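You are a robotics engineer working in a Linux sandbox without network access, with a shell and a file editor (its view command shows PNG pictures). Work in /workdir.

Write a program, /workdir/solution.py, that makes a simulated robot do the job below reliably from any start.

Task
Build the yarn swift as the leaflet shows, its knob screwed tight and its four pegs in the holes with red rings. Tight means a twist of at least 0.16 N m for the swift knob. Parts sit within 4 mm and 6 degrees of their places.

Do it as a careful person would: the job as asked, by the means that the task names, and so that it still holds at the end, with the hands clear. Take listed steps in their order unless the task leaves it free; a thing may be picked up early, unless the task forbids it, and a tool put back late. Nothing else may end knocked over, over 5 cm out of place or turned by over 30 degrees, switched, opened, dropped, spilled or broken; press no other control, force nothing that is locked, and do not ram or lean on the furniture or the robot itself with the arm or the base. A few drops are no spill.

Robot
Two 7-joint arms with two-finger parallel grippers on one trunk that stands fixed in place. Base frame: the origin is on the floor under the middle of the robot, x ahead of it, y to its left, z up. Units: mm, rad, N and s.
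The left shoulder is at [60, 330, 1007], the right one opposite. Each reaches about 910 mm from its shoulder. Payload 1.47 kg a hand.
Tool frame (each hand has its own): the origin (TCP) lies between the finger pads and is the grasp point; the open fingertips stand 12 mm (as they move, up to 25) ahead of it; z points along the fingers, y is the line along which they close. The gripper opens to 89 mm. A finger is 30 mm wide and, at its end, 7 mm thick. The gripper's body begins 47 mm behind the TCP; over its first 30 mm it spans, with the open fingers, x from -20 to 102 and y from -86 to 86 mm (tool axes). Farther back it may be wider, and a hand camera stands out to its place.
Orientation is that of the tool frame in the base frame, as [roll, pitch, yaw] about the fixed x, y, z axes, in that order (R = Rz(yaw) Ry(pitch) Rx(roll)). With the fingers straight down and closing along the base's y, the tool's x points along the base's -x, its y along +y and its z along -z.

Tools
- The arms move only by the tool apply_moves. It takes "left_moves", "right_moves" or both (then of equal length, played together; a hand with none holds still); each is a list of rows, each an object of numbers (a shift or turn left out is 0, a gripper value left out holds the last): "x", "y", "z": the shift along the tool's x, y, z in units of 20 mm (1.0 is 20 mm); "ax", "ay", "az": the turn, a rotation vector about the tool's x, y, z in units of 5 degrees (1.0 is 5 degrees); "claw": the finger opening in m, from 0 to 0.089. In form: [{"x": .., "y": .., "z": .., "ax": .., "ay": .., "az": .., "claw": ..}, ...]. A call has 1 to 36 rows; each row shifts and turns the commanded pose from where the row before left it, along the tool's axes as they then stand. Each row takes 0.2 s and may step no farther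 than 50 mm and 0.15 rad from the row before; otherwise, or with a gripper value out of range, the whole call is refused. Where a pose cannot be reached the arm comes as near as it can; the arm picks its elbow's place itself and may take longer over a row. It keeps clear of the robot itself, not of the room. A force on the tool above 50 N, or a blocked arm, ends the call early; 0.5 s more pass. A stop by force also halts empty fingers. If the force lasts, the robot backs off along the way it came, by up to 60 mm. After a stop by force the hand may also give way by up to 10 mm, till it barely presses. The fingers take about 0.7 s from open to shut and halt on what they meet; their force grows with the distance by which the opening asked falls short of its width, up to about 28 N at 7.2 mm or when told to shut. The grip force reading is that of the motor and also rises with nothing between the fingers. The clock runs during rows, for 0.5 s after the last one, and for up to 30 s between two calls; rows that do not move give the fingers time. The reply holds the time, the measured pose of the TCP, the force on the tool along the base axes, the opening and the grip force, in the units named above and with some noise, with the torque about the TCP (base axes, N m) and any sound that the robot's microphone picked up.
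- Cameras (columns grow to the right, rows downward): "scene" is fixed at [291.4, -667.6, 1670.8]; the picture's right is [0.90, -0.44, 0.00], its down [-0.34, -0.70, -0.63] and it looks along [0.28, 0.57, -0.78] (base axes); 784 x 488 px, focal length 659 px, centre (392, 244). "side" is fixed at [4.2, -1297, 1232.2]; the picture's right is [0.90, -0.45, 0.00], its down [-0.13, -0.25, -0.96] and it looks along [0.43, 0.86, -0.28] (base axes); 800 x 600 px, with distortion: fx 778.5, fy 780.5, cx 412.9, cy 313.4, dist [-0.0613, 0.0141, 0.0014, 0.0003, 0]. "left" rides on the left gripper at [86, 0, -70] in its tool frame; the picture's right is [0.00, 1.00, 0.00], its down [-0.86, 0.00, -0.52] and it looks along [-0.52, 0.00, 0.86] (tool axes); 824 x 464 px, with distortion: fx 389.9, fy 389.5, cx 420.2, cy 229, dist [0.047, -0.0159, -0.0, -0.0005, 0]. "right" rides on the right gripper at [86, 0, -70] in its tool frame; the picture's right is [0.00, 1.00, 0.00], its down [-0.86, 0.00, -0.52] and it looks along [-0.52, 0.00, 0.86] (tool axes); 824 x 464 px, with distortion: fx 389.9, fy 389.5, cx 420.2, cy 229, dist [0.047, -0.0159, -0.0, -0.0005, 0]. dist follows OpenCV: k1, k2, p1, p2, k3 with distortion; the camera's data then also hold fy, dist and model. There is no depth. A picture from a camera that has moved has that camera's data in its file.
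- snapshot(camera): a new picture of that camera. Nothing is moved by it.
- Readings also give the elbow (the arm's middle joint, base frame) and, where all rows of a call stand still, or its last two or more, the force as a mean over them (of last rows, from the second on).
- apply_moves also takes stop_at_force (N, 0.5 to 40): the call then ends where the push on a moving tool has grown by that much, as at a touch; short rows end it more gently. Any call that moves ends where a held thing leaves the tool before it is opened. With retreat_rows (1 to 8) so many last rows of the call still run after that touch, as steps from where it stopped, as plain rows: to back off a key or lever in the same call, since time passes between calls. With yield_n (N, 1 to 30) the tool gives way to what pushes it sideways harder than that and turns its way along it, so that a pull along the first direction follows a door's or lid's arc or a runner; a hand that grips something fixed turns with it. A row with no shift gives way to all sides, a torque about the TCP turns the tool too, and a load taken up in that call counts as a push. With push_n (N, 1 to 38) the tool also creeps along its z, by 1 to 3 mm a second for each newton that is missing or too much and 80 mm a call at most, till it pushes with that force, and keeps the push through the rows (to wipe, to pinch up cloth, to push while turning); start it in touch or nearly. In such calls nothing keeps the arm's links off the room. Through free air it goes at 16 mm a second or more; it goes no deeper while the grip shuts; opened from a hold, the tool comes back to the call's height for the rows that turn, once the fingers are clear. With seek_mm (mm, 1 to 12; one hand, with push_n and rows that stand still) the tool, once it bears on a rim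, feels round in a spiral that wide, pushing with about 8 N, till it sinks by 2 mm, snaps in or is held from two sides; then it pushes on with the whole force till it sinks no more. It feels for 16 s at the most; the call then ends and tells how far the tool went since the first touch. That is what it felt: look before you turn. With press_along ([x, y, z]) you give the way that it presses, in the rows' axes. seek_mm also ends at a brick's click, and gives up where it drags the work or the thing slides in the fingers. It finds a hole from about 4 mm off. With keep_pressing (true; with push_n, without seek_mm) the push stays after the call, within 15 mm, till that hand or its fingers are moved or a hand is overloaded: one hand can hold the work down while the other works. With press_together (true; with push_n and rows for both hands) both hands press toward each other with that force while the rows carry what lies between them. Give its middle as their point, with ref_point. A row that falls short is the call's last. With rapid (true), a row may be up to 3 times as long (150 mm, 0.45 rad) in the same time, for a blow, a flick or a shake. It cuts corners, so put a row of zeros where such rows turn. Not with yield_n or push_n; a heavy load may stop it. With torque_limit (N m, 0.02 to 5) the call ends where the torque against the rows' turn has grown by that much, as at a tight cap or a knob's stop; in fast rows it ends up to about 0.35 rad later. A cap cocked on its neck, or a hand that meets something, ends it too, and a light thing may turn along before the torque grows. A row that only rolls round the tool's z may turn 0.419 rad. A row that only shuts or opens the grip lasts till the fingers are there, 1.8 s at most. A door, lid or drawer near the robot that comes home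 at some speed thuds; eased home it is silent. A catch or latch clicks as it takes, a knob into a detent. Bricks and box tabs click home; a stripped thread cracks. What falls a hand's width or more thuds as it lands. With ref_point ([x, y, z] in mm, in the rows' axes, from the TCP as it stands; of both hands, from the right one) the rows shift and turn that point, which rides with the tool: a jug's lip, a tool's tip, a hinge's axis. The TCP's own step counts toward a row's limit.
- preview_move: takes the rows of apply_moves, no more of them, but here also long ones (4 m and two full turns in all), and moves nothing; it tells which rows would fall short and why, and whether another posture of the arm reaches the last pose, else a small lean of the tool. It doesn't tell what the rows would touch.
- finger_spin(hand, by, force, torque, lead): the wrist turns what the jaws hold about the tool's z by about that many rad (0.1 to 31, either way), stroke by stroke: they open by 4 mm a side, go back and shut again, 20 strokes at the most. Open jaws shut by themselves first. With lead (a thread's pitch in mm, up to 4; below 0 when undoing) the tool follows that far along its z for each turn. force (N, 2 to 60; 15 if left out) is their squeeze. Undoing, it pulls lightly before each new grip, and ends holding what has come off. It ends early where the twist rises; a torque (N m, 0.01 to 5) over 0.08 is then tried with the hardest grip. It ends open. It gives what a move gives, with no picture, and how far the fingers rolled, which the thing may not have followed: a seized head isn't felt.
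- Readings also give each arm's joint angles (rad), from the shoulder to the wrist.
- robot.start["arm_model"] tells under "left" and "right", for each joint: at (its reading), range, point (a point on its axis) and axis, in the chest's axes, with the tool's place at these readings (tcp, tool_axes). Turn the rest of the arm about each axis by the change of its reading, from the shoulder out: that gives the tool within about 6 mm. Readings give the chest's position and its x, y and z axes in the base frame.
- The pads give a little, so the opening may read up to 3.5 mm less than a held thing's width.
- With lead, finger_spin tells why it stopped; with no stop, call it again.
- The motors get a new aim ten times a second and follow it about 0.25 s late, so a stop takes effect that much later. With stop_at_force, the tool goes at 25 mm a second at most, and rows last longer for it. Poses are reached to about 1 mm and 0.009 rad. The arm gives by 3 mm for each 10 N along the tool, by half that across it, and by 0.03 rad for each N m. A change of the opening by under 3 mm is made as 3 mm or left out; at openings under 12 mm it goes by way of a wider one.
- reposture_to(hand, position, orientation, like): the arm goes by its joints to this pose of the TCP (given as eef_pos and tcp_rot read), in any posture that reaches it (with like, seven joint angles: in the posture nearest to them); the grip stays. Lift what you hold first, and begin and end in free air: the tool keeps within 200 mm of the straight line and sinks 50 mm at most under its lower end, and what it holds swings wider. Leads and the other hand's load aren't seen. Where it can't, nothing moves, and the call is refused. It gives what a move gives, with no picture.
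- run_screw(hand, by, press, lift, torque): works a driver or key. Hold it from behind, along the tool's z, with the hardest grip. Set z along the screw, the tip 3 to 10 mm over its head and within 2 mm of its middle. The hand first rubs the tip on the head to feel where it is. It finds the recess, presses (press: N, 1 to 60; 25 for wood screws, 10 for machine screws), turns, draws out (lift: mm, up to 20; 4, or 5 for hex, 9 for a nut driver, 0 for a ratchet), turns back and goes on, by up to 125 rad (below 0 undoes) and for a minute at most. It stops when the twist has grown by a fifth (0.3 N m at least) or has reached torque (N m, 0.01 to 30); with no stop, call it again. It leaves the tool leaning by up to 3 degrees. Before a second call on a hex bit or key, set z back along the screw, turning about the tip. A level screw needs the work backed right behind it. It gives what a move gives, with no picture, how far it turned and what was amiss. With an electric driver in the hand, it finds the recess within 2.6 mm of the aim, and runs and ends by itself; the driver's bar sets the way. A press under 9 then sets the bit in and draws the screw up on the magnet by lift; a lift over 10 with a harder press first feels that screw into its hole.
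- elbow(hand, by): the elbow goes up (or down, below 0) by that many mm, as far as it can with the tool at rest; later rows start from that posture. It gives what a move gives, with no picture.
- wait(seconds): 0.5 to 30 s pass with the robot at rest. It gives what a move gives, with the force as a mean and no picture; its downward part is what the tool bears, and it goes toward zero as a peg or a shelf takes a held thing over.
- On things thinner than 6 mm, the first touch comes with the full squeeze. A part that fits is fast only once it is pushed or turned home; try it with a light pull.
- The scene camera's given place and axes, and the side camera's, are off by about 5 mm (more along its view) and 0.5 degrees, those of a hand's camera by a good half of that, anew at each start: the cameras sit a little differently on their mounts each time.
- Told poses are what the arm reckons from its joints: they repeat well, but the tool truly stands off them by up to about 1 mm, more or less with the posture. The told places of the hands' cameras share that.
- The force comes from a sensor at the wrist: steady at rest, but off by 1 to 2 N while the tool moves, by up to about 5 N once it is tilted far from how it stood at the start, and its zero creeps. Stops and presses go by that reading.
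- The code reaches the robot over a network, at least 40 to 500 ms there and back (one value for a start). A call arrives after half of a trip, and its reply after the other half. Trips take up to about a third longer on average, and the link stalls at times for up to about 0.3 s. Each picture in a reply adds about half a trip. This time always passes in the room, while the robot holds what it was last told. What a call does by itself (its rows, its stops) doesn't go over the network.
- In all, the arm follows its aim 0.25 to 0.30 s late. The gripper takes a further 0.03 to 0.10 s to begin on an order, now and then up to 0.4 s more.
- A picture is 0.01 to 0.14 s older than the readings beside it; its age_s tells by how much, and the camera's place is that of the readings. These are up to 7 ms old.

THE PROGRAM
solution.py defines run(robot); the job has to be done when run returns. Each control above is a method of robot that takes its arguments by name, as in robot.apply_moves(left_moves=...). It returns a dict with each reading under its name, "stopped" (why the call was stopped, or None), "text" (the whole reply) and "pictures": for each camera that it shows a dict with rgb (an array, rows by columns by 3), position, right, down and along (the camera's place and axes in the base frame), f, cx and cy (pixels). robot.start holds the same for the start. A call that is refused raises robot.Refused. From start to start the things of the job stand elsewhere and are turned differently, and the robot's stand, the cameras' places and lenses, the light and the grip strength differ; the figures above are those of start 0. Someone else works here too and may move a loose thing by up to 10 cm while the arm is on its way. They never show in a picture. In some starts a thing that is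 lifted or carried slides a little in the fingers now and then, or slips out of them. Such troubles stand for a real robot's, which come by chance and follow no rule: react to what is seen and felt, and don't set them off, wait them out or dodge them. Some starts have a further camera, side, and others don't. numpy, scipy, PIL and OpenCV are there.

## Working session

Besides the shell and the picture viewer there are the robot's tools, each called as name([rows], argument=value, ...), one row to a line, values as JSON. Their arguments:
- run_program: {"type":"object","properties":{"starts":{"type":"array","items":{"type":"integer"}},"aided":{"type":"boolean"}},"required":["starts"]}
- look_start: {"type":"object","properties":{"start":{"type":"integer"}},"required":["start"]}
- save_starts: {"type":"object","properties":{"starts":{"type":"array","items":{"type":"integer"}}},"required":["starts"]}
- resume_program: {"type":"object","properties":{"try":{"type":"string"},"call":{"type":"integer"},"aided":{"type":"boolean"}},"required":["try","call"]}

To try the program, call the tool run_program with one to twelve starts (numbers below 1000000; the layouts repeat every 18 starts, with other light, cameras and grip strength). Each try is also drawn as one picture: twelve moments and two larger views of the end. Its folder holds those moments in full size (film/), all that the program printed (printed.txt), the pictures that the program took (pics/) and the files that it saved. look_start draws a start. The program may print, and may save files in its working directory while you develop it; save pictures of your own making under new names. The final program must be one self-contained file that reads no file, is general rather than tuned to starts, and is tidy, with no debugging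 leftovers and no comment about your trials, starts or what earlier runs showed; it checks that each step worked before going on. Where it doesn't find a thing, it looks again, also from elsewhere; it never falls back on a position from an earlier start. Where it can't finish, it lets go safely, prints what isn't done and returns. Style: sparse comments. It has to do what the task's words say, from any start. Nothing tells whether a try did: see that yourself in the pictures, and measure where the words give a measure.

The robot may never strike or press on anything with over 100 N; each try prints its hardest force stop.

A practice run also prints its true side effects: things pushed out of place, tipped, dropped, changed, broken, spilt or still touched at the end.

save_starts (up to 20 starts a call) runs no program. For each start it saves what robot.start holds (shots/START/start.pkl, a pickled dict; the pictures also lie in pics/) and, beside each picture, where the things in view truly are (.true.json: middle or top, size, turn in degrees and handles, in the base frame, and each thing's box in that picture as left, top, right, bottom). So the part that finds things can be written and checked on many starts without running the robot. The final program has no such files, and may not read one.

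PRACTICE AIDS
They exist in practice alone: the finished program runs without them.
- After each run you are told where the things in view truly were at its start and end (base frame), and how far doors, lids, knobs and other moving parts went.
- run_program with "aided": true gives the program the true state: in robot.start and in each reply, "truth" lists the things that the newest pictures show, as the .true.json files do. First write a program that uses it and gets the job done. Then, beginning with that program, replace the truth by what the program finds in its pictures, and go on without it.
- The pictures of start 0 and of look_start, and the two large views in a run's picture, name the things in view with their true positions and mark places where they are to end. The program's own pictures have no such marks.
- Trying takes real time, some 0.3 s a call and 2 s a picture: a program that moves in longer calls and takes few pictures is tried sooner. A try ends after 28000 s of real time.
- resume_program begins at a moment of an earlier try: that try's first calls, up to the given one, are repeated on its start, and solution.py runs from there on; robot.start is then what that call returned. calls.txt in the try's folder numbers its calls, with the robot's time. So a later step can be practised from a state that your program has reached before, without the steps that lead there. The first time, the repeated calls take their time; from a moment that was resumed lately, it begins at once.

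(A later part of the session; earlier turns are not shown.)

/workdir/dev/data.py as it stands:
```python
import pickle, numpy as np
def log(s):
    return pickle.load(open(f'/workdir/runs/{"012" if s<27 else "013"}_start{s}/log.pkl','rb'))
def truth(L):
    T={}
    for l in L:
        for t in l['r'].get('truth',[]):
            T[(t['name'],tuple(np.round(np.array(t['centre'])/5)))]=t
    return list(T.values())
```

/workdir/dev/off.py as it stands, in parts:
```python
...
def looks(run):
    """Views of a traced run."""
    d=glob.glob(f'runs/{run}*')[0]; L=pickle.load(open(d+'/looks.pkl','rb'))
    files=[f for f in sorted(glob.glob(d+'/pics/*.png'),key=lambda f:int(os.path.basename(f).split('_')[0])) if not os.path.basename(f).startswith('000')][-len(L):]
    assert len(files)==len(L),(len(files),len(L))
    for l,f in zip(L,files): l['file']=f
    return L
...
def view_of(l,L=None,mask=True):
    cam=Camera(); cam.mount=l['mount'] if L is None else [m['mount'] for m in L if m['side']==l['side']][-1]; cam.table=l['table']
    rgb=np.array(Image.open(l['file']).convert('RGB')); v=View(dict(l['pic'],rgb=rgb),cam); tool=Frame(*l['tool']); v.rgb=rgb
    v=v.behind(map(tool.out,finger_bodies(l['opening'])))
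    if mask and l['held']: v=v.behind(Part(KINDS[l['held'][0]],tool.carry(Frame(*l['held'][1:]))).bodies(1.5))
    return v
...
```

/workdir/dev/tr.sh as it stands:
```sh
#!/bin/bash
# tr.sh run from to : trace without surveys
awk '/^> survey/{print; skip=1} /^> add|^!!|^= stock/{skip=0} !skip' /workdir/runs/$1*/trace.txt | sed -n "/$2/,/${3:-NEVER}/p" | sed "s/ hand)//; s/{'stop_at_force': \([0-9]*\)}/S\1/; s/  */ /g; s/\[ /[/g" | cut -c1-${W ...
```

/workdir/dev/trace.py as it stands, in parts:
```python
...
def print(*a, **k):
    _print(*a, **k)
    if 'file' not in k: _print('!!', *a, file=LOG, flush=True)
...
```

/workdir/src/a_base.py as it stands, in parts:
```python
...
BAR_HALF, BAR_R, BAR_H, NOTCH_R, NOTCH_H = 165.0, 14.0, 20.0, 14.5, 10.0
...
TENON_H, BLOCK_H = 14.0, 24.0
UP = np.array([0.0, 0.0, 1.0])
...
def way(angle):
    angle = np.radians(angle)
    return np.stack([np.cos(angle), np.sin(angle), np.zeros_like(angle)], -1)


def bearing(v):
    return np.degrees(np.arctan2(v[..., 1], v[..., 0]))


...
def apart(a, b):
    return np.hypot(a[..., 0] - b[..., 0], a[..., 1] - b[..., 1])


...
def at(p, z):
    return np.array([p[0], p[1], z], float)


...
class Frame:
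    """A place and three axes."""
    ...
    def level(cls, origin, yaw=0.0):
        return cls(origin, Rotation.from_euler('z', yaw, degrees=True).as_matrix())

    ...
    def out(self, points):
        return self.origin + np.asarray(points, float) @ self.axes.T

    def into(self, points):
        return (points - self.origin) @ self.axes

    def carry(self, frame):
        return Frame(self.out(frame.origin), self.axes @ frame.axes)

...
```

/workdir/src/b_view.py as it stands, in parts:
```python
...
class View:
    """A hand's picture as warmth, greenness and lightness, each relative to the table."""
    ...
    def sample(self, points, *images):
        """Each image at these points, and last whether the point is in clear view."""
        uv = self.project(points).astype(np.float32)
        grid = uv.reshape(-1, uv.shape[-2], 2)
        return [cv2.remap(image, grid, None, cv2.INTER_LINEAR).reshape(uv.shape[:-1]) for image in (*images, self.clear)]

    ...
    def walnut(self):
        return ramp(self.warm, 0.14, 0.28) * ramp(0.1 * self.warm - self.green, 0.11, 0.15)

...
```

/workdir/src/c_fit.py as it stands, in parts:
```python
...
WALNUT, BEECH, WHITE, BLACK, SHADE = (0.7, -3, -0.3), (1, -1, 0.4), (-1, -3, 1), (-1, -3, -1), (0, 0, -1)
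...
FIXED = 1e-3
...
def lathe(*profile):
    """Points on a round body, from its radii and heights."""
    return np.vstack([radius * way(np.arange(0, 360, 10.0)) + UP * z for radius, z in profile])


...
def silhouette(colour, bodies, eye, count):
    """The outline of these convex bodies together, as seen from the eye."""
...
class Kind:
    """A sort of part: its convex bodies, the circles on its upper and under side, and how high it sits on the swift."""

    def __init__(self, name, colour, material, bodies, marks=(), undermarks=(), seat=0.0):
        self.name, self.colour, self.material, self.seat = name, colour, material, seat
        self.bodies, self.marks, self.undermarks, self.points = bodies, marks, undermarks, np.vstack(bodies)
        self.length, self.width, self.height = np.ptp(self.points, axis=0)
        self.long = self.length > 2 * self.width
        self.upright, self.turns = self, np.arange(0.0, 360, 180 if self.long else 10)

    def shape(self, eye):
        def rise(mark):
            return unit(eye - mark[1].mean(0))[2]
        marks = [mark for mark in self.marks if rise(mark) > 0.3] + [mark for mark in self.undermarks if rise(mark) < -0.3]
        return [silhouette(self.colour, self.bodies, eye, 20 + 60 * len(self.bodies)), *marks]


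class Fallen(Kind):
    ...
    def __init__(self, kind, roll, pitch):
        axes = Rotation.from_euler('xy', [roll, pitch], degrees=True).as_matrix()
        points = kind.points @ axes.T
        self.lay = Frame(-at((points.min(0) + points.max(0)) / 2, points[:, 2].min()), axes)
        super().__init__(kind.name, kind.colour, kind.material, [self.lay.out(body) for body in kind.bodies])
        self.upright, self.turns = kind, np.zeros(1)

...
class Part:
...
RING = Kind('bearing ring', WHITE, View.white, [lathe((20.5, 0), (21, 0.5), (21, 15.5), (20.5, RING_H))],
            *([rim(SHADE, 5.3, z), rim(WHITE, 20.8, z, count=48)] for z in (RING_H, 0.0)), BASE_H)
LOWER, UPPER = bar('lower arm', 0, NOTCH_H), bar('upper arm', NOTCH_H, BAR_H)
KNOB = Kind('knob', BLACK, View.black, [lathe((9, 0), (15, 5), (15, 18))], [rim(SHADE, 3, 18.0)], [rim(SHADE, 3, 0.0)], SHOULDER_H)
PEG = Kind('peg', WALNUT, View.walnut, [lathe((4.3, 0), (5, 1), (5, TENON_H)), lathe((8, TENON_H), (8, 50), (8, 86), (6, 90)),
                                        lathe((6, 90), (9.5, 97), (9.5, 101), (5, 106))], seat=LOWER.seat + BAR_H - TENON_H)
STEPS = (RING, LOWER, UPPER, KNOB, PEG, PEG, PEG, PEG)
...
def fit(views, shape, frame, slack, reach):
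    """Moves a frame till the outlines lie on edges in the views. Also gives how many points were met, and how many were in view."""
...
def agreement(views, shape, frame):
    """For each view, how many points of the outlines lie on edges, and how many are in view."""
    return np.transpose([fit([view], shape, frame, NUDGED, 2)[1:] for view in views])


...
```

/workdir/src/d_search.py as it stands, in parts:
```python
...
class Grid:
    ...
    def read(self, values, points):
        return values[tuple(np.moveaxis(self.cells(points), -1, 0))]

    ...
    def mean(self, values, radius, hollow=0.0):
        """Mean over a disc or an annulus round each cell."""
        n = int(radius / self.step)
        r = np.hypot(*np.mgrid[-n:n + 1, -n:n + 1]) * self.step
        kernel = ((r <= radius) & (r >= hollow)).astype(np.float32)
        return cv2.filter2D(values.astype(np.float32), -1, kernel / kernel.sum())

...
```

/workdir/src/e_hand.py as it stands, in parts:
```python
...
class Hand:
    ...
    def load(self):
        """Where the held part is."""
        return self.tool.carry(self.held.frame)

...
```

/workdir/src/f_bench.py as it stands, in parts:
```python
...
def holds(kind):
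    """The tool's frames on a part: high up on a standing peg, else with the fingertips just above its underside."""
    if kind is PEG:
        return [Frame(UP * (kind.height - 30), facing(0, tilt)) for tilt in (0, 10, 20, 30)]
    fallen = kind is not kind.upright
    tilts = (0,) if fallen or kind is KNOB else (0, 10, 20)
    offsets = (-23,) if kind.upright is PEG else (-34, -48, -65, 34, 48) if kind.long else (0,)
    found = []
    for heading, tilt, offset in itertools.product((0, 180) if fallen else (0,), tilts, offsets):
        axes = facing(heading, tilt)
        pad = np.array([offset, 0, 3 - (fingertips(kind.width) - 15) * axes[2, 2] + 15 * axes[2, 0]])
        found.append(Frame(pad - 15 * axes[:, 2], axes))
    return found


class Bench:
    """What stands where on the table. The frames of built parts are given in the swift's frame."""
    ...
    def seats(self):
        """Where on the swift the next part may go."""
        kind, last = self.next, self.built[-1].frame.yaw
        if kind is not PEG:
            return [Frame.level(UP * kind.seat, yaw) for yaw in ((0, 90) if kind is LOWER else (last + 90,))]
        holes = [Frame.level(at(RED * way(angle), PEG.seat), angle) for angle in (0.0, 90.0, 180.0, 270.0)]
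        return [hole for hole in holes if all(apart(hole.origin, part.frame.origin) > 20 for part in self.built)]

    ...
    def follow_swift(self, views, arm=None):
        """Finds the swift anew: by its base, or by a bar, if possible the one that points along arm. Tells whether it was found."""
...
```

View /workdir/v/a.png

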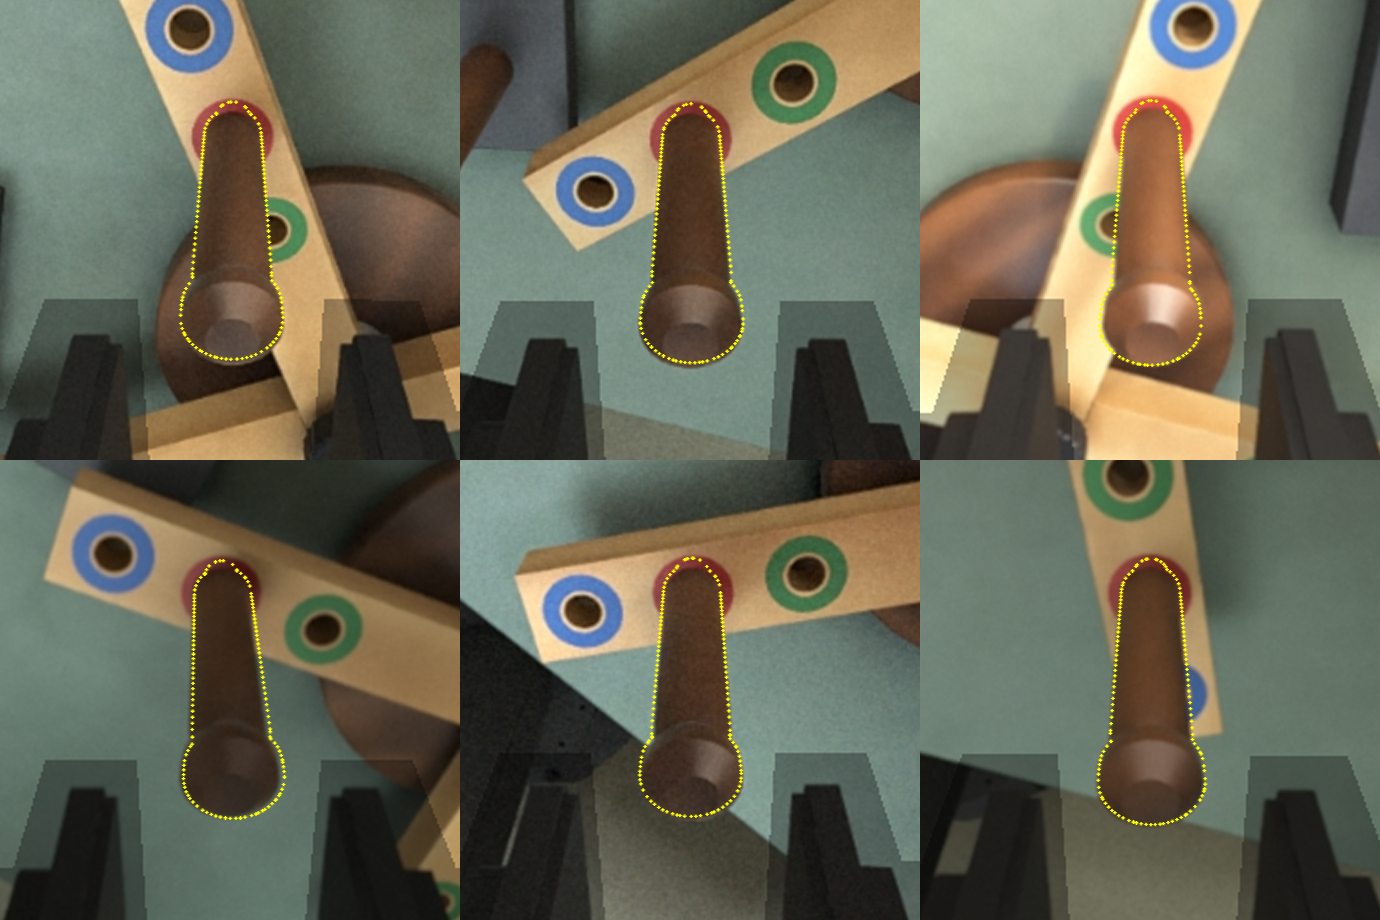

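```bash
cd /workdir; W=200 dev/tr.sh 033_start59 '> add upper' '> add knob' | grep -v 'agree  ' | head -150
```

```text
> add upper arm (after call 88)
> pick right (after call 88)
 #89 170s l [399.6 479.6 1041. ] F [0.1 0.2 -0.1] op 42.5 
 #90 174s r [582.6 -320.4 827.6] F [0.3 -0.3 -0.6] op 41.9 
 pic 21 call 92 j [-0.8 0.6 0.9 2. -0.6 0.9 0.3]
 fit upper arm 1 [615.2 -316.3 721.1] 5.3 moved [0.2 -0.1 0.3] lean 0.0 147/191
 agree 0.71 90 147/191
 #93 176s r [583. -320.8 788.2] F [0.2 -0.1 -0.7] op 41.9 
 #94 177s r [580.9 -319.4 788.2] F [-0.3 0.2 0.1] op 41.9 
 #95 181s r [581.2 -319.4 763.7] F [-0.4 0.1 0.5] op 41.9 S6 row 15 (right: FORCE 
 #96 182s r [581.1 -319.2 763.7] F [-0.5 -0.1 0.3] op 41.9 S6 row 3 (right: FORCE 
 #97 184s r [580.4 -319.1 813.7] F [-0.4 -0.3 0.1] op 41.9 
!! Setback: the upper arm is not between the fingers.
 #98 188s r [399.3 -480.1 1039.9] F [-0.2 -0.4 0.1] op 41.9 
> survey (after call 98)
= stock 6 3 [('upper arm', [558.0, -346.0, 731.0], 5), ('knob', [370.0, -19.0, 730.0], 0), ('peg', [614.0, 113.0, 784.0], 0), ('peg', [552.0, 98.0, 784.0], 0), ('peg', [542.0, -221.0, 784.0], 0), ('pe
> add upper arm (after call 118)
> pick right (after call 118)
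 #119 228s r [521.1 -349.7 829.6] F [-0.6 -0.9 -0.2] op 41.9 
 pic 28 call 121 j [-1.9 -0.4 1.8 2.4 0.8 0.6 -0.7]
 fit upper arm 1 [561.1 -346. 723.8] 4.5 moved [2.8 0.3 3. ] lean 0.0 154/205
 agree 0.68 88 149/205
 #122 230s r [524.5 -349. 793.4] F [0.3 -0.5 -0.7] op 41.9 
 #123 235s r [525.4 -349.2 752.9] F [-0.4 -0.7 -0.2] op 41.9 S6 
 pic 29 call 125 j [-2.2 -0.6 2.2 2.3 1.1 0.5 -0.9]
 agree marks 0.68 24 34/35
 agree 0.84 67 97/100
 #126 238s r [525.4 -348.7 753.1] F [-0.7 -0.9 0.2] op 28.1 
 #127 240s r [525.1 -348.4 782.6] F [-0.3 -0.8 -1.2] op 28.1 
> present right (after call 127)
 #128 244s r [562.7 -72.7 849.4] F [-0.6 -0.6 -1.4] op 28.1 
 pic 30 call 130 held upper swift arm off(tool) [-4. -0.2 3.1] tilt 0 j [-1.7 -0.6 2.1 1.9 0.8 0.8 -0.7]
 fit upper arm 1 [588.9 -53.3 817.3] 35.0 moved [-3.1 0.8 -2.5] lean 0.2 57/73
 agree 0.65 35 57/73
 fit upper arm 1 [588.9 -53.3 817.3] 35.0 moved [-3.1 0.8 1.5] lean 0.2 57/73
 agree 0.65 35 57/73
 fit upper arm 1 [589.2 -53.2 816.3] 35.3 moved [-2.7 0.7 4.5] lean 2.1 49/79
 agree 0.49 22 44/74
 fit upper arm 1 [594.4 -50. 815. ] 35.8 moved [3.3 0.4 7.2] lean 4.9 24/87
 agree 0.24 -2 24/87
 in hand [-3.1 0.8 -2.5] [0. 0.2 -0.2]
 fit lower arm 1 [591.3 -52.5 766.6] 124.9 moved [0.4 0.7 -0.3] lean 0.0 236/256
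 agree 0.87 159 236/256
 #131 246s r [564.9 -71.7 832. ] F [-0.2 -0.6 -1.2] op 28.1 
 #132 248s r [564.9 -71.8 833.2] F [-0.2 -0.6 -1.4] op 28.1 
 #133 253s r [565.3 -71.5 807.8] F [-0.4 -0.6 -0.1] op 28.1 {'stop_at_force': 2.5} row 23 (right: FORCE 
 #134 254s r [565.3 -71.5 807.7] F [-0.5 -0.7 0.1] op 28.1 {'stop_at_force': 2.5} row 3 (right: FORCE 
 #135 260s r [563.5 -72.9 807.4] F [-0.6 -0.7 1.8] op 28.1 {'push_n': 3, 'seek_mm': 2} row 3 (right: it sank and bears again, or is held from two sides the right tool went since the first touch: [-1.7
 #136 261s r [563.5 -72.9 807.4] F [-0.5 -0.6 0.3] op 28.1 {'stop_at_force': 2.5} row 3 (right: FORCE 
 #137 262s r [563.5 -72.9 807.4] F [-0.7 -0.8 0.3] op 28.1 {'stop_at_force': 2.5} row 3 (right: FORCE 
 #138 279s r [561.3 -73.5 808.4] F [-0.8 -1.2 1.5] op 28.1 {'push_n': 3, 'seek_mm': 2} the right tool went since the first touch: [-2.3, -0.5, 0.9]
 #139 280s r [561.1 -73.3 808.4] F [0.4 -2.9 0.2] op 28.1 {'stop_at_force': 2.5} row 2 (right: FORCE 
 #140 281s r [561. -72.8 808.6] F [0.8 -3.3 -0.1] op 28.1 {'stop_at_force': 2.5} row 2 (right: FORCE 
 #141 284s r [561. -71. 838.2] F [-0.2 -0.5 -1.6] op 28.1 
> present right (after call 141)
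 #142 286s r [564.9 -69.8 854.2] F [-0.3 -0.6 -1.6] op 28.1 
 pic 31 call 144 held upper swift arm off(tool) [-1.2 0.9 1.1] tilt 1 j [-1.7 -0.7 2.1 1.9 0.8 0.9 -0.7]
 fit upper arm 1 [591.1 -50.7 821.8] 34.3 moved [-0.2 0. -0.5] lean 0.4 53/73
 agree 0.60 31 53/73
 fit upper arm 1 [591.1 -50.7 821.8] 34.3 moved [-0.2 0. 3.5] lean 0.4 53/73
 agree 0.60 31 53/73
 fit upper arm 1 [591.3 -50.7 820.8] 34.5 moved [-0.1 -0.1 6.5] lean 1.9 40/74
 agree 0.44 18 40/75
 fit upper arm 1 [591.5 -50.7 817.8] 34.8 moved [0.1 -0.2 7.5] lean 7.0 34/88
 agree 0.33 7 34/89
 in hand [-0.2 0. -0.5] [0. 0.1 0. ]
 fit lower arm 1 [588.4 -54.3 766.1] 123.7 moved [0.2 3.4 -0.7] lean 0.0 245/266
 agree 0.88 166 246/266
 #145 288s r [561.9 -70.8 834.7] F [-0.2 -0.3 -1.7] op 28.1 
 #146 290s r [561.9 -73.1 834.5] F [-0.5 -0.7 -1.3] op 28.1 
 #147 295s r [561.7 -72.8 808.7] F [-0.2 -1.1 -1.6] op 28.1 {'stop_at_force': 2.5} row 23 (right: FORCE 
 #148 296s r [562. -72.8 807.9] F [-0.6 -1.2 -0.6] op 28.1 {'stop_at_force': 2.5} row 3 (right: FORCE 
 #149 297s r [562. -72.8 807.8] F [-0.7 -1.1 -0.1] op 28.1 {'stop_at_force': 2.5} row 3 (right: FORCE 
 #150 312s r [559.2 -72.9 807.9] F [-0.9 -1. 1.4] op 28.1 {'push_n': 3, 'seek_mm': 2} row 3 (right: it sank and bears again, or is held from two sides the right tool went since the first touch: [-3.0,
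 #151 313s r [559.2 -72.9 807.9] F [0.1 -0.9 -0.2] op 28.1 {'stop_at_force': 2.5} row 3 (right: FORCE 
 #152 314s r [559.2 -72.9 807.9] F [0. -0.7 -0.2] op 28.1 {'stop_at_force': 2.5} row 3 (right: FORCE 
 #153 318s r [559.1 -73.1 807.9] F [-0.3 -1.1 1.7] op 28.1 {'push_n': 3, 'seek_mm': 2} row 3 (right: it sank and bears again, or is held from two sides the right tool went since the first touch: [-0.1
 #154 319s r [559.1 -73.1 807.9] F [-0.2 -0.7 0. ] op 28.1 {'stop_at_force': 2.5} row 3 (right: FORCE 
 #155 320s r [559. -73.1 807.9] F [-0.4 -0.9 0.1] op 28.1 {'stop_at_force': 2.5} row 3 (right: FORCE 
 #156 323s r [559.5 -73.5 839.7] F [-0.2 -0.8 -1.4] op 28.1 
> present right (after call 156)
 #157 324s r [562.3 -73.6 854.1] F [-0.5 -0.6 -1.1] op 28.1 
 pic 32 call 159 held upper swift arm off(tool) [-0.6 1.1 0.6] tilt 0 j [-1.7 -0.7 2. 1.9 0.9 0.9 -0.7]
 fit upper arm 1 [589.1 -54.7 822.3] 33.6 moved [0.3 -0.1 0.6] lean 0.1 57/73
 agree 0.64 36 58/75
 fit upper arm 1 [589.1 -54.7 822.3] 33.6 moved [0.3 -0.1 4.6] lean 0.1 58/74
 agree 0.65 36 58/74
 fit upper arm 1 [589.3 -54.7 821.5] 33.8 moved [0.5 -0.2 7.8] lean 1.4 46/74
 agree 0.51 24 47/77
 fit upper arm 1 [590.2 -54.3 819.8] 34.4 moved [1.4 -0.4 10.1] lean 6.4 41/87
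 agree 0.40 15 41/88
 in hand [0.3 -0.1 0.6] [0. -0.2 0. ]
 fit lower arm 1 [586.1 -55.2 766.2] 123.0 moved [0.5 2.4 -0.6] lean 0.0 248/269
 agree 0.87 167 248/269
 #160 327s r [559.5 -73.5 833.6] F [-0.2 -0.6 -1.6] op 28.1 
 #161 332s r [559.8 -73.8 808.9] F [-0.1 -0.6 -0.6] op 28.1 {'stop_at_force': 2.5} row 22 (right: FORCE 
 #162 333s r [559.7 -73.9 808.9] F [-0.3 -0.6 0.2] op 28.1 {'stop_at_force': 2.5} row 3 (right: FORCE 
 #163 350s r [558.1 -72. 808.7] F [-0.8 -1.1 1.6] op 28.1 {'push_n': 3, 'seek_mm': 2} the right tool went since the first touch: [-1.8, 1.9, -0.2]
 #164 351s r [558.3 -72.4 807.8] F [-0.5 -1.1 -0.1] op 28.1 {'stop_at_force': 2.5} row 3 (right: FORCE 
 #165 353s r [558.2 -72.4 807.8] F [-0.6 -1. 0. ] op 28.1 {'stop_at_force': 2.5} row 3 (right: FORCE 
 #166 357s r [558. -72.2 807.7] F [-0.8 -1.6 1.9] op 28.1 {'push_n': 3, 'seek_mm': 2} row 3 (right: it sank and bears again, or is held from two sides the right tool went since the first touch: [-0.2,
 #167 358s r [558.1 -72.1 807.7] F [-0.6 -1.2 0.2] op 28.1 {'stop_at_force': 2.5} row 3 (right: FORCE 
 #168 359s r [558. -72.1 807.7] F [-0.7 -1. 0.4] op 28.1 {'stop_at_force': 2.5} row 3 (right: FORCE 
 #169 362s r [558.4 -71.8 838.4] F [-0.6 -0.9 -1.3] op 28.1 
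> present right (after call 169)
 #170 364s r [559.5 -73.2 853.9] F [-0.7 -1. -1.6] op 28.1 
 pic 33 call 172 held upper swift arm off(tool) [-1. 0.7 0.6] tilt 0 j [-1.7 -0.7 2. 1.9 0.9 0.9 -0.7]
 fit upper arm 1 [586.1 -55.4 821.4] 32.9 moved [-0.4 -0.2 -0.3] lean 0.4 56/74
 agree 0.63 34 56/74
 fit upper arm 1 [586.1 -55.4 821.4] 32.9 moved [-0.4 -0.2 3.7] lean 0.4 57/74
 agree 0.64 34 56/73
 fit upper arm 1 [586.5 -55.3 820.3] 33.1 moved [-0.1 -0.3 6.6] lean 2.0 47/77
 agree 0.51 23 45/73
 fit upper arm 1 [587.6 -54.6 819.8] 33.9 moved [1.2 -0.4 10.1] lean 6.6 46/88
 agree 0.46 21 47/88
 in hand [-0.4 -0.2 -0.3] [0. -0. -0.]
 fit lower arm 1 [585.8 -55.4 766.1] 120.2 moved [-0. 0.4 -0.8] lean 0.0 244/268
 agree 0.86 163 243/268
 #173 366s r [557.8 -71.8 834. ] F [-0.2 -1. -1.4] op 28.1 
 #174 372s r [558.8 -71.8 808.1] F [-0.4 -0.8 -0.1] op 28.1 {'stop_at_force': 2.5} row 24 (right: FORCE 
 #175 373s r [558.7 -71.8 808.1] F [-0.4 -0.9 0.2] op 28.1 {'stop_at_force': 2.5} row 3 (right: FORCE 
 #176 390s r [555.9 -72.5 807.8] F [-1. -1.4 1.6] op 28.1 {'push_n': 3, 'seek_mm': 2} the right tool went since the first touch: [-2.9, -0.7, -0.1]
 #177 391s r [555.7 -72.2 807.8] F [0.2 -1.4 0.6] op 28.1 {'stop_at_force': 2.5} row 3 (right: FORCE 
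 #178 392s r [555.6 -72.1 807.8] F [-0.5 -1.1 0.5] op 28.1 {'stop_at_force': 2.5} row 3 (right: FORCE 
 #179 410s r [553.4 -72.8 808. ] F [-0.7 -1.4 1.5] op 28.1 {'push_n': 3, 'seek_mm': 2} the right tool went since the first touch: [-1.8, -0.6, 0.0]
 #180 411s r [553.4 -73. 808. ] F [-0.6 -1.2 0.8] op 28.1 {'stop_at_force': 2.5} row 2 (right: FORCE 
 #181 412s r [553.4 -73. 808. ] F [-0.7 -1. 0.3] op 28.1 {'stop_at_force': 2.5} row 3 (right: FORCE 
 #182 414s r [554.3 -73. 838.9] F [-0.6 -1.1 -1. ] op 28.1 
!! Setback: the upper arm does not go down the spindle.
> put_back right (after call 182)
 #183 418s r [532.9 -349.3 805.7] F [-0.2 -1.4 -1.4] op 28.1 
 #184 425s r [532.1 -349.7 752.8] F [-0.9 -1. 0.2] op 28.1 S5 row 29 (right: FORCE 
 #185 426s r [532.2 -349.6 752.8] F [-1.3 -1. 0.9] op 28.1 S5 row 3 (right: FORCE 
> let_go right upper arm (after call 185)
 #186 427s r [532.2 -349.7 752.8] F [-0.8 -1.1 0.2] op 41.6 
 #187 429s r [531.7 -349.4 822.6] F [-0.7 -1.2 0.1] op 41.6 
 #188 432s r [404.1 -482. 1040.2] F [-0.6 -0.8 0. ] op 41.6 
> survey (after call 188)
= stock 6 3 [('upper arm', [565.0, -346.0, 731.0], 5), ('knob', [370.0, -19.0, 730.0], 0), ('peg', [614.0, 113.0, 784.0], 0), ('peg', [552.0, 98.0, 784.0], 0), ('peg', [542.0, -221.0, 784.0], 0), ('pe
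> add upper arm (after call 208)
> pick right (after call 208)
 #209 472s r [528.8 -350. 831.4] F [-0.9 -1.4 0.2] op 42.5 
 pic 40 call 211 j [-1.7 -0.8 1.7 2.4 1.4 0.8 -1.1]
 fit upper arm 1 [564.4 -345.9 721.8] 5.4 moved [-0.2 0.2 1. ] lean 0.0 153/201
 agree 0.70 92 152/201
 #212 474s r [528.6 -349.4 792.5] F [-0.5 -1.4 -0.2] op 42.5 
 #213 476s r [525.3 -349.8 793.1] F [-0.8 -1.4 0.2] op 42.5 
 #214 481s r [525.8 -350. 752.5] F [-0.7 -1.4 0. ] op 42.5 S6 
 pic 41 call 216 j [-1.9 -0.9 1.9 2.4 1.7 0.7 -1.3]
 agree marks 0.65 21 30/31
```

```bash
cd /workdir; grep -n -E 'LYING|STANDING|FIXED' old/src_v3/*.py | cut -c1-220; echo; for d in runs/031* runs/033* runs/028*; do grep -A6 -E '> pick' $d/trace.txt | grep -E 'fit (lower|upper) arm 1' | sed 's/.*moved//' ; done | awk '{printf "%s | ", $0} END {print ""}' | sed 's/  */ /g' | cut -c1-3500
```

```text
old/src_v3/c_fit.py:5:FIXED = 1e-3
old/src_v3/c_fit.py:6:STANDING = (20, 20, FIXED, FIXED, FIXED, FIXED)
old/src_v3/c_fit.py:7:LYING = (20, 20, 1, FIXED, FIXED, 10)
old/src_v3/c_fit.py:8:NUDGED = (2, 2, 2, FIXED, FIXED, FIXED)
old/src_v3/c_fit.py:117:        frame = fit(views, kind.shape, guess, slack or (LYING if kind.long else STANDING), reach)[0]
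old/src_v3/d_search.py:53:    frame, met, _ = fit([view], lambda eye: [rim(colour, radius, 0.0, count=40)], Frame(centre), STANDING, reach)
old/src_v3/g_job.py:45:            frame = fit([view.unmasked()], kind.shape, load, (FIXED, 2, FIXED, FIXED, FIXED, FIXED), 3)[0]
old/src_v3/g_job.py:48:            frame = locate([view], kind, slides, (3, 2, 8, 0.3, 3, 0.5) if kind.long else (1, 2, 8, 0.3, 1, FIXED), 4) or load

 [-0.7 0.3 0.2] lean 0.0 156/193 | [-0. -0.2 0.6] lean 0.0 189/192 | [-0.8 -0. 0.1] lean 0.0 195/195 | [ 0.7 0.2 -0.4] lean 0.0 194/195 | [-0.2 0.6 -0.1] lean 0.0 187/188 | [-0.6 -0.1 0.2] lean 0.0 189/190 | [ 0.4 -0.2 -0.5] lean 0.0 187/192 | [-1.2 -1. 0.1] lean 0.0 203/207 | [ 0.2 0.1 -0.3] lean 0.0 269/271 | [-0.1 0.4 -0.2] lean 0.0 194/194 | [-0.7 0.3 0.4] lean 0.0 150/194 | [-0.5 -0.4 0.5] lean 0.0 175/193 | [ 0.2 0.4 -0. ] lean 0.0 190/192 | [ 0. 0.1 -0.5] lean 0.0 175/193 | [-0.5 -0.3 0.5] lean 0.0 155/190 | [-0.5 0.4 -0.1] lean 0.0 193/193 | [-0.4 0.1 0.3] lean 0.0 181/192 | [-0.1 -0.3 0.2] lean 0.0 186/190 | [ 1.1 -0.2 0.9] lean 0.0 150/194 | [-1.1 2.1 1.8] lean 0.0 178/206 | [-0.9 0.5 1.2] lean 0.0 184/193 | [ 1.8 -0.1 1.1] lean 0.0 181/189 | [-0.1 0.3 -0.2] lean 0.0 185/190 | [-0.6 -0.2 0.6] lean 0.0 144/190 | [0.1 0.9 0.5] lean 0.0 191/193 | [ 0.2 0.1 -0.2] lean 0.0 189/191 | [0.4 0.3 0.3] lean 0.0 180/191 | [0.3 0.6 0.9] lean 0.0 148/187 | [ 0.1 -0.3 0.7] lean 0.0 176/209 | [ 0.7 -0. 1.2] lean 0.0 193/206 | [0.9 0.2 1.6] lean 0.0 149/189 | [ 0.5 -0.5 0.8] lean 0.0 165/188 | [0.5 0.1 0.3] lean 0.0 189/189 | [0.9 0.1 1.2] lean 0.0 147/188 | [ 0.4 -0.2 0.9] lean 0.0 157/193 | [ 0.4 -0.2 0.6] lean 0.0 185/193 | [0.4 0.5 0.2] lean 0.0 193/193 | [ 0.2 -0.1 0.3] lean 0.0 147/191 | [2.8 0.3 3. ] lean 0.0 154/205 | [-0.2 0.2 1. ] lean 0.0 153/201 | [1.6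 1. 1.7] lean 0.0 207/249 | [ 0.2 -0.3 0.3] lean 0.0 182/195 | [-0.4 0.1 -0.1] lean 0.0 151/191 | [ 2. -1. -3.5] lean 0.0 166/193 | [-0.8 0.1 0.2] lean 0.0 157/191 | [-0.2 0.3 0.6] lean 0.0 165/192 | [-0.8 0.3 0.1] lean 0.0 159/191 | [-0.3 -0. -0.1] lean 0.0 166/191 | [-1.5 0.5 0.4] lean 0.0 188/189 | [-1. 0.3 0.6] lean 0.0 187/190 | [ 0.4 -0.4 0.5] lean 0.0 189/192 | [-0. 0.5 -0.1] lean 0.0 179/190 | [-0.7 0.4 0.6] lean 0.0 178/193 | [-0.5 0. 0.6] lean 0.0 149/194 | [ 0.5 0.3 -1. ] lean 0.0 220/253 | [ 1. 0.4 -0.4] lean 0.0 193/194 | [-0.3 -0.2 0.3] lean 0.0 191/192 | [-1. 0.6 0. ] lean 0.0 150/189 | [-0.1 -0.3 -0.4] lean 0.0 174/194 | [-0.8 0.3 0.3] lean 0.0 189/193 | [-0.5 -0. 1.5] lean 0.0 189/193 | [-1.3 0.3 0.5] lean 0.0 185/193 | [-1. 0.7 1.7] lean 0.0 191/193 | [ 0.3 0.2 -0.6] lean 0.0 193/193 | [-0.2 0.5 0.3] lean 0.0 181/222 | [-0.2 0.2 -0.1] lean 0.0 188/192 | [-0.1 -0. -0.5] lean 0.0 183/194 | 
```

```bash
cd /workdir; W=200 dev/tr.sh 033_start42 '> add upper' '> add knob' | grep -v 'agree  ' | head -70;  grep -h 'agree marks' runs/033*/trace.txt | awk '{print $NF}' | tr '\n' ' '
```

```text
> add upper arm (after call 85)
> pick right (after call 85)
 #86 162s l [401.9 480.3 1040.7] F [-0.1 0.1 0. ] op 42.4 
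 #87 166s r [450.9 -305.3 829.7] F [0.1 0.1 0.1] op 41.6 
 pic 21 call 89 j [0.1 -0. -0. 2.5 0. 0.7 0.4]
 fit upper arm 1 [484.2 -318.2 721.5] -19.8 moved [0.4 0.3 0.3] lean 0.0 180/191
 agree 0.86 121 178/191
 #90 169s r [451.9 -305.6 790.2] F [0.6 0.2 -0.5] op 41.6 
 #91 170s r [452.1 -307.1 790.3] F [0.2 0. 0. ] op 41.6 
 #92 175s r [451.8 -306.6 750.8] F [-0.1 -0.1 0.1] op 41.6 S6 
 pic 22 call 94 j [0.1 0.2 -0. 2.5 0. 0.4 0.4]
 agree marks 0.71 26 37/37
 agree 0.85 64 92/93
 #95 178s r [451.9 -306.6 750.8] F [-0.1 -0.2 0.5] op 28.0 
 #96 180s r [452.4 -306.3 780.4] F [0. -0.2 -1. ] op 28.0 
> present right (after call 96)
 #97 182s r [451.7 -199.5 886.4] F [0.1 0. -0.1] op 0.0 row 10 (right: the held thing left the tool heard: thud
!! Setback: the upper arm is not in the fingers.
 #98 186s r [399.7 -479.8 1039.8] F [-0.2 -0.4 0.2] op 0.0 
> survey (after call 98)
= stock 6 3 [('upper arm', [485.0, -238.0, 731.0], 2), ('knob', [603.0, -106.0, 730.0], 0), ('peg', [623.0, 93.0, 784.0], 0), ('peg', [571.0, 130.0, 784.0], 0), ('peg', [539.0, -192.0, 784.0], 0), ('p
> add upper arm (after call 118)
> pick right (after call 118)
 #119 227s r [446.1 -238.7 832.3] F [0.2 -0.2 0. ] op 42.0 
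 pic 29 call 121 j [-0.1 -0.1 0.4 2.8 -0.1 0.1 0.4]
 fit upper arm 1 [485.4 -237.8 722.1] 1.5 moved [0.3 0.6 0.9] lean 0.0 148/187
 agree 0.73 92 148/187
 #122 230s r [446.6 -238.8 793.4] F [-0. 0. 0.1] op 42.0 
 #123 234s r [445.5 -239.1 760. ] F [0. -2. 1.9] op 42.0 S6 row 19 (right: FORCE 
 #124 236s r [445.5 -238.8 760. ] F [0.3 -1.6 1.7] op 42.0 S6 row 3 (right: FORCE 
 #125 237s r [446.2 -238.5 809.7] F [0.1 -0.3 0. ] op 42.0 
!! Setback: the upper arm is not between the fingers.
 #126 241s r [400. -479.8 1039.3] F [-0.2 -0.4 0.3] op 42.0 
> survey (after call 126)
= stock 6 3 [('upper arm', [485.0, -238.0, 731.0], 2), ('knob', [603.0, -106.0, 730.0], 0), ('peg', [624.0, 93.0, 784.0], 0), ('peg', [572.0, 130.0, 784.0], 0), ('peg', [539.0, -192.0, 784.0], 0), ('p
> add upper arm (after call 146)
> pick left (after call 146)
 #147 285s l [449.9 -240.3 838. ] F [0.1 0. -0.4] op 42.0 
 pic 36 call 149 j [1. 0.8 0. 1.3 -0.4 0.9 1.3]
 fit upper arm 1 [485.4 -238.6 721.9] 1.5 moved [0.1 -0.3 0.7] lean 0.0 176/209
 agree 0.79 113 176/209
 #150 289s l [449.4 -240.1 797.8] F [0.4 -0.3 -0.5] op 42.0 
 #151 290s l [446.4 -240.2 792.6] F [0.5 -0.1 -0.3] op 42.0 
 #152 295s l [446.6 -240.8 760.3] F [-0.2 0.3 0.5] op 42.0 S6 row 20 (left: FORCE 
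 #153 296s l [446.6 -241.1 760.3] F [0. 0.1 0.4] op 42.0 S6 row 4 (left: FORCE 
 #154 298s l [446.2 -240.7 810.2] F [0.2 -0.2 -0.1] op 42.0 
!! Setback: the upper arm is not between the fingers.
 #155 305s l [398.4 480.1 1036.9] F [0.2 -0. 0.2] op 42.0 
> survey (after call 155)
= stock 6 3 [('upper arm', [485.0, -238.0, 731.0], 2), ('knob', [603.0, -106.0, 730.0], 0), ('peg', [624.0, 93.0, 784.0], 0), ('peg', [572.0, 130.0, 784.0], 0), ('peg', [539.0, -192.0, 784.0], 0), ('p
> add upper arm (after call 175)
> pick left (after call 175)
 #176 349s l [432.2 -240.8 833.5] F [0.2 -0.1 -0.1] op 41.6 
 pic 43 call 178 j [1. 0.8 0.1 1.4 -0.5 0.9 1.4]
 fit upper arm 1 [485.9 -238.3 722.4] 1.5 moved [0.7 -0. 1.2] lean 0.0 193/206
 agree 0.86 128 190/206
 #179 352s l [433.2 -241. 794.8] F [0.7 -0.7 -0.1] op 41.6 
 #180 354s l [433. -239.4 793.9] F [0.2 -0.4 -0.1] op 41.6 
 #181 359s l [432.7 -239.6 753.5] F [0.5 -0.3 0. ] op 41.6 S6 
 pic 44 call 183 j [1. 0.9 0.1 1.4 -0.6 0.8 1.5]
 agree marks 0.53 18 31/43
 agree 0.74 59 91/108
 #184 361s l [432.7 -239.4 753.6] F [0.4 -0.3 0.2] op 28.0 
 #185 364s l [432.9 -238.8 783.5] F [0.2 -0.4 -1.1] op 28.0 
> present left (after call 185)
 #186 369s l [506.3 -24.7 852.6] F [0.6 -0.2 -1.7] op 28.0 
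 pic 45 call 188 held upper swift arm off(tool) [-3.2 0.4 1.5] tilt 1 j [-0.2 0.7 0.9 1.7 -0.3 1. -1.5]
 fit upper arm 1 [474.9 -64.6 820.4] -130.2 moved [-1.8 1.3 -1. ] lean 0.6 60/83
 agree 0.61 35 60/83
 fit upper arm 1 [474.9 -64.6 820.4] -130.2 moved [-1.8 1.3 3. ] lean 0.6 60/83
67/72 48/48 37/37 31/43 24/24 0/0 0/0 0/0 0/0 59/72 45/48 38/41 24/24 0/0 0/0 0/0 0/0 63/72 43/43 42/43 24/24 0/0 0/0 0/0 0/0 65/72 35/35 43/43 24/24 0/0 0/0 0/0 0/0 64/72 45/45 34/35 30/31 24/24 0/0 0/0 0/0 0/0 60/72 50/61 45/45 24/24 0/0 0/0 
```

```bash
cd /workdir; cat > dev/t17.py <<'E'
UPTO='g'
exec(open('dev/off.py').read())
res=collections.defaultdict(list)
for d in sorted(glob.glob('runs/03[13]_*')):
    L=looks(os.path.basename(d))
    for l in L[12:]:
        tool=Frame(*l['tool'])
        if not l['truth'] or l['z'] is None or tool.origin[2]>960: continue
        for t in l['truth']:
            if 'swift arm' not in t['name']: continue
            c=np.array(t['centre'],float); kind=LOWER if 'lower' in t['name'] else UPPER
            loose=abs(c[2]-730)<1 and not l['held'] and apart(c,tool.origin)<80 and tool.origin[2]>800
            seated=abs(c[2]-776)<1 and kind is LOWER and l['held'] and l['held'][0] in('knob','upper arm')
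            if not(loose or seated): continue
            v=view_of(l)
            f0=Frame.level(at(c,l['z']+c[2]-730),t['turn'] if 'turn' in t else t['turned'])
            for s in (FIXED,0.05,0.15,1):
                f=fit([v],kind.shape,f0,(20,20,s,FIXED,FIXED,10),8)[0]
                e=(f.origin-f0.origin); h=way(bearing(tool.axes[:,0]))
                res['loose' if loose else l['held'][0],s].append([e@h,e@np.cross(UP,h),e[2]])
for k,v in res.items():
    v=np.array(v); print(k,len(v),'mean',v.mean(0),'sd',v.std(0),'max',np.abs(v).max(0))
E
python3 - <<'E'
import pickle
L=pickle.load(open('/workdir/runs/033_start42/looks.pkl','rb')); print(L[20]['truth'][0])
E
time python3 dev/t17.py
```

```text
{'name': 'swift base', 'centre': [472.0, -66.0, 758.0], 'size': [144.0, 144.0, 76.0], 'yaw': -89.0, 'tilt': 0, 'foot_top_z': [720.0, 796.0]}Traceback (most recent call last):
  File "/workdir/dev/t17.py", line 16, in <module>
    f0=Frame.level(at(c,l['z']+c[2]-730),t['turn'] if 'turn' in t else t['turned'])
                                                                       ~^^^^^^^^^^
KeyError: 'turned'

real	0m0.410s
user	0m0.527s
sys	0m0.069s
```

```bash
cd /workdir; sed -i "s/t\['turn'\] if 'turn' in t else t\['turned'\]/t['yaw']/" dev/t17.py; time python3 dev/t17.py
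```

```text
('loose', 0.001) 42 mean [0.15 0.11 0.  ] sd [0.66 0.75 0.  ] max [1.69 2.01 0.  ]
('loose', 0.05) 42 mean [0.16 0.11 0.03] sd [0.66 0.75 0.02] max [1.7 2.  0.1]
('loose', 0.15) 42 mean [0.25 0.11 0.19] sd [0.65 0.75 0.13] max [1.73 2.   0.72]
('loose', 1) 42 mean [0.59 0.1  0.72] sd [0.84 0.75 0.59] max [4.17 2.01 2.96]
('upper arm', 0.001) 58 mean [-0.3   0.28  0.  ] sd [0.56 0.46 0.  ] max [1.39 1.44 0.  ]
('upper arm', 0.05) 58 mean [-0.29  0.28  0.04] sd [0.54 0.46 0.07] max [1.38 1.45 0.2 ]
('upper arm', 0.15) 58 mean [-0.26  0.28  0.12] sd [0.52 0.47 0.27] max [1.44 1.46 0.72]
('upper arm', 1) 58 mean [-0.25  0.28  0.14] sd [0.51 0.47 0.37] max [1.54 1.46 0.99]
('knob', 0.001) 17 mean [ 0.28 -0.01  0.  ] sd [0.66 0.68 0.  ] max [1.39 1.95 0.  ]
('knob', 0.05) 17 mean [ 0.28 -0.02  0.01] sd [0.65 0.68 0.07] max [1.39 1.95 0.16]
('knob', 0.15) 17 mean [ 0.28 -0.02  0.03] sd [0.63 0.67 0.26] max [1.4  1.93 0.62]
('knob', 1) 17 mean [ 0.32 -0.01  0.37] sd [0.65 0.67 0.75] max [1.69 1.8  1.98]
real	0m13.660s
user	0m13.539s
sys	0m0.135s
```

```bash
cd /workdir; python3 - <<'E'
import re
p='src/c_fit.py'; s=open(p).read()
s=s.replace("LYING = (20, 20, 1, FIXED, FIXED, 10)","LYING = (20, 20, 0.1, FIXED, FIXED, 10)")
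s=s.replace('''    def __init__(self, name, colour, material, bodies, marks=(), undermarks=(), seat=0.0):
        self.name, self.colour, self.material, self.seat = name, colour, material, seat
        self.bodies, self.marks, self.undermarks, self.points = bodies, marks, undermarks, np.vstack(bodies)
''','''    def __init__(self, name, colour, material, shown, marks=(), undermarks=(), seat=0.0, hidden=()):
        self.name, self.colour, self.material, self.seat = name, colour, material, seat
        self.shown, self.marks, self.undermarks, self.bodies = shown, marks, undermarks, [*hidden, *shown]
        self.points = np.vstack(self.bodies)
''')
s=s.replace("silhouette(self.colour, self.bodies, eye, 20 + 60 * len(self.bodies))","silhouette(self.colour, self.shown, eye, 20 + 60 * len(self.shown))")
s=s.replace('''PEG = Kind('peg', WALNUT, View.walnut, [lathe((4.3, 0), (5, 1), (5, TENON_H)), lathe((8, TENON_H), (8, 50), (8, 86), (6, 90)),
                                        lathe((6, 90), (9.5, 97), (9.5, 101), (5, 106))], seat=LOWER.seat + BAR_H - TENON_H)''',
'''PEG = Kind('peg', WALNUT, View.walnut, [lathe((8, TENON_H), (8, 50), (8, 86), (6, 90)), lathe((6, 90), (9.5, 97), (9.5, 101), (5, 106))],
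           seat=LOWER.seat + BAR_H - TENON_H, hidden=[lathe((4.3, 0), (5, 1), (5, TENON_H))])''')
open(p,'w').write(s)
p='src/f_bench.py'; s=open(p).read()
s=s.replace("(-34, -48, -65, 34, 48)","(-37, -50, -65, 37, 50)")
open(p,'w').write(s)
E
cat > dev/t18.py <<'E'
UPTO='g'
exec(open('dev/off.py').read())
# peg seat check: single views after release, and surveys
res=collections.defaultdict(list)
slacks={'a':(0.5,0.5,5,2,2,1),'b':(0.5,0.5,0.1,1,1,1),'c':(0.3,0.3,0.3,0.3,0.3,1),'d':(1,1,FIXED,FIXED,FIXED,FIXED)}
def bench_of(l,views):
    b=Bench(); b.z=l['z']; b.swift=Frame.level(*l['swift'])
    b.built+=[Part(RING,Frame.level(UP*RING.seat)),Part(LOWER,Frame.level(UP*LOWER.seat)),Part(UPPER,Frame.level(UP*LOWER.seat,90)),Part(KNOB,Frame.level(UP*KNOB.seat))]
    b.follow_swift(views); return b
for d in sorted(glob.glob('runs/03[13]_*')):
    L=looks(os.path.basename(d)); k=12
    while k<len(L):
        l=L[k]; tool=Frame(*l['tool']); k+=1
        kn=[t for t in l['truth'] if t['name']=='swift knob' and t['centre'][2]>790]
        if l['held'] or not kn: continue
        if tool.origin[2]>1010 and l['side']=='left' and k+5<=len(L) and all(m['tool'][0][2]>1010 for m in L[k-1:k+5]):
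            ls=L[k-1:k+5]; k+=5; mode='survey'
        elif 905<tool.origin[2]<925: ls=[l]; mode='single'
        else: continue
        views=[view_of(m) for m in ls]; b=bench_of(l,views)
        pegs=np.array([t['centre'] for m in ls for t in m['truth'] if t['name']=='swift peg'])
        for seat in b.seats():
            f0=b.swift.carry(seat)
            if mode=='single' and apart(f0.origin,tool.origin)>15: continue
            true=np.any((apart(pegs,f0.origin)<6)&(pegs[:,2]>820))
            for name,s in slacks.items():
                f=fit(views,PEG.shape,f0,s,7)[0]; met,vis=agreement(views,PEG.shape,f); e=f0.into(f.origin)
                res[mode,bool(true),name].append([np.max(met/(vis+15)),np.hypot(*e[:2]),e[2],np.degrees(np.arccos(min(1,f.axes[2,2])))])
for k in sorted(res):
    v=np.array(res[k]); print(k,len(v),'score',np.percentile(v[:,0],[0,5,50,95,100]),'xy',v[:,1].max().round(1),'z',np.percentile(v[:,2],[0,50,100]),'lean',np.percentile(v[:,3],[50,100]))
E
time python3 dev/t18.py
```

```text
('single', True, 'a') 62 score [0.39 0.44 0.67 0.71 0.72] xy 4.1 z [-9.36 -4.71 27.3 ] lean [ 3.35 11.22]
('single', True, 'b') 62 score [0.37 0.39 0.62 0.67 0.67] xy 4.4 z [-0.48 -0.18 -0.07] lean [1.63 4.97]
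('single', True, 'c') 62 score [0.3  0.37 0.64 0.68 0.69] xy 1.6 z [-1.32 -0.7   1.16] lean [0.24 3.71]
('single', True, 'd') 62 score [0.24 0.38 0.65 0.68 0.69] xy 4.5 z [-0. -0.  0.] lean [0. 0.]
('survey', False, 'a') 24 score [0.2  0.21 0.35 0.78 0.84] xy 3.4 z [-9.64 -4.9  -2.58] lean [3.22 5.58]
('survey', False, 'b') 24 score [0.16 0.24 0.34 0.41 0.44] xy 4.1 z [-0.3  -0.13  0.02] lean [2.2  5.87]
('survey', False, 'c') 24 score [0.15 0.23 0.33 0.39 0.42] xy 2.6 z [-1.25 -0.79 -0.1 ] lean [0.73 1.73]
('survey', False, 'd') 24 score [0.14 0.22 0.31 0.39 0.42] xy 4.9 z [-0. -0.  0.] lean [0. 0.]
('survey', True, 'a') 52 score [0.5  0.55 0.66 0.75 0.84] xy 4.0 z [-12.3   -1.45   0.42] lean [1.55 5.9 ]
('survey', True, 'b') 52 score [0.49 0.53 0.64 0.75 0.84] xy 4.0 z [-0.34 -0.12  0.11] lean [1.13 2.34]
('survey', True, 'c') 52 score [0.53 0.56 0.67 0.74 0.84] xy 1.4 z [-2.68 -0.57  0.35] lean [0.26 1.28]
('survey', True, 'd') 52 score [0.53 0.57 0.67 0.73 0.84] xy 2.0 z [-0. -0.  0.] lean [0. 0.]
real	0m41.890s
user	0m41.509s
sys	0m0.329s
```

```bash
cd /workdir; python3 - <<'E'
s=open('dev/t18.py').read()
s=s.replace("slacks={'a':(0.5,0.5,5,2,2,1),'b':(0.5,0.5,0.1,1,1,1),'c':(0.3,0.3,0.3,0.3,0.3,1),'d':(1,1,FIXED,FIXED,FIXED,FIXED)}","slacks={'c':(0.3,0.3,0.3,0.3,0.3,1)}")
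s=s.replace("if mode=='single' and apart(f0.origin,tool.origin)>15: continue","if mode=='single' and views[0].sample(f0.out([[0,0,20],[0,0,100]]))[0].min()<1: continue")
s=s.replace("np.degrees(np.arccos(min(1,f.axes[2,2])))])","np.degrees(np.arccos(min(1,f.axes[2,2]))),met.sum()/(vis.sum()+15),area(views,f)])")
s=s.replace("for d in sorted","""def area(views,f):
    a=sum(np.sum(v.sample(f.out(np.linspace(25,100,16)[:,None]*UP),v.walnut()*v.clear),1) for v in views); return a[0]/(a[1]+1)
for d in sorted""")
s=s.replace("[50,100]))","[50,100]),'\\n    sum',np.percentile(v[:,4],[0,5,50,95,100]),'area',np.percentile(v[:,5],[0,5,50,95,100]))")
open('dev/t18.py','w').write(s)
E
time python3 dev/t18.py
```

```text
('single', False, 'c') 6 score [0.08 0.08 0.09 0.13 0.13] xy 1.3 z [-0.95 -0.85 -0.18] lean [0.35 0.56] 
    sum [0.08 0.08 0.09 0.13 0.13] area [0.06 0.06 0.06 0.1  0.12]
('single', True, 'c') 68 score [0.3  0.38 0.66 0.7  0.77] xy 1.6 z [-1.32 -0.68  1.16] lean [0.23 3.71] 
    sum [0.3  0.38 0.66 0.7  0.77] area [0.88 0.9  0.94 0.94 0.94]
('survey', False, 'c') 24 score [0.15 0.23 0.33 0.39 0.42] xy 2.6 z [-1.25 -0.79 -0.1 ] lean [0.73 1.73] 
    sum [0.15 0.16 0.26 0.32 0.32] area [0.13 0.16 0.3  0.41 0.52]
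('survey', True, 'c') 52 score [0.53 0.56 0.67 0.74 0.84] xy 1.4 z [-2.68 -0.57  0.35] lean [0.26 1.28] 
    sum [0.53 0.56 0.65 0.73 0.74] area [0.9  0.94 0.97 0.98 0.99]
real	0m19.196s
user	0m19.175s
sys	0m0.199s
```

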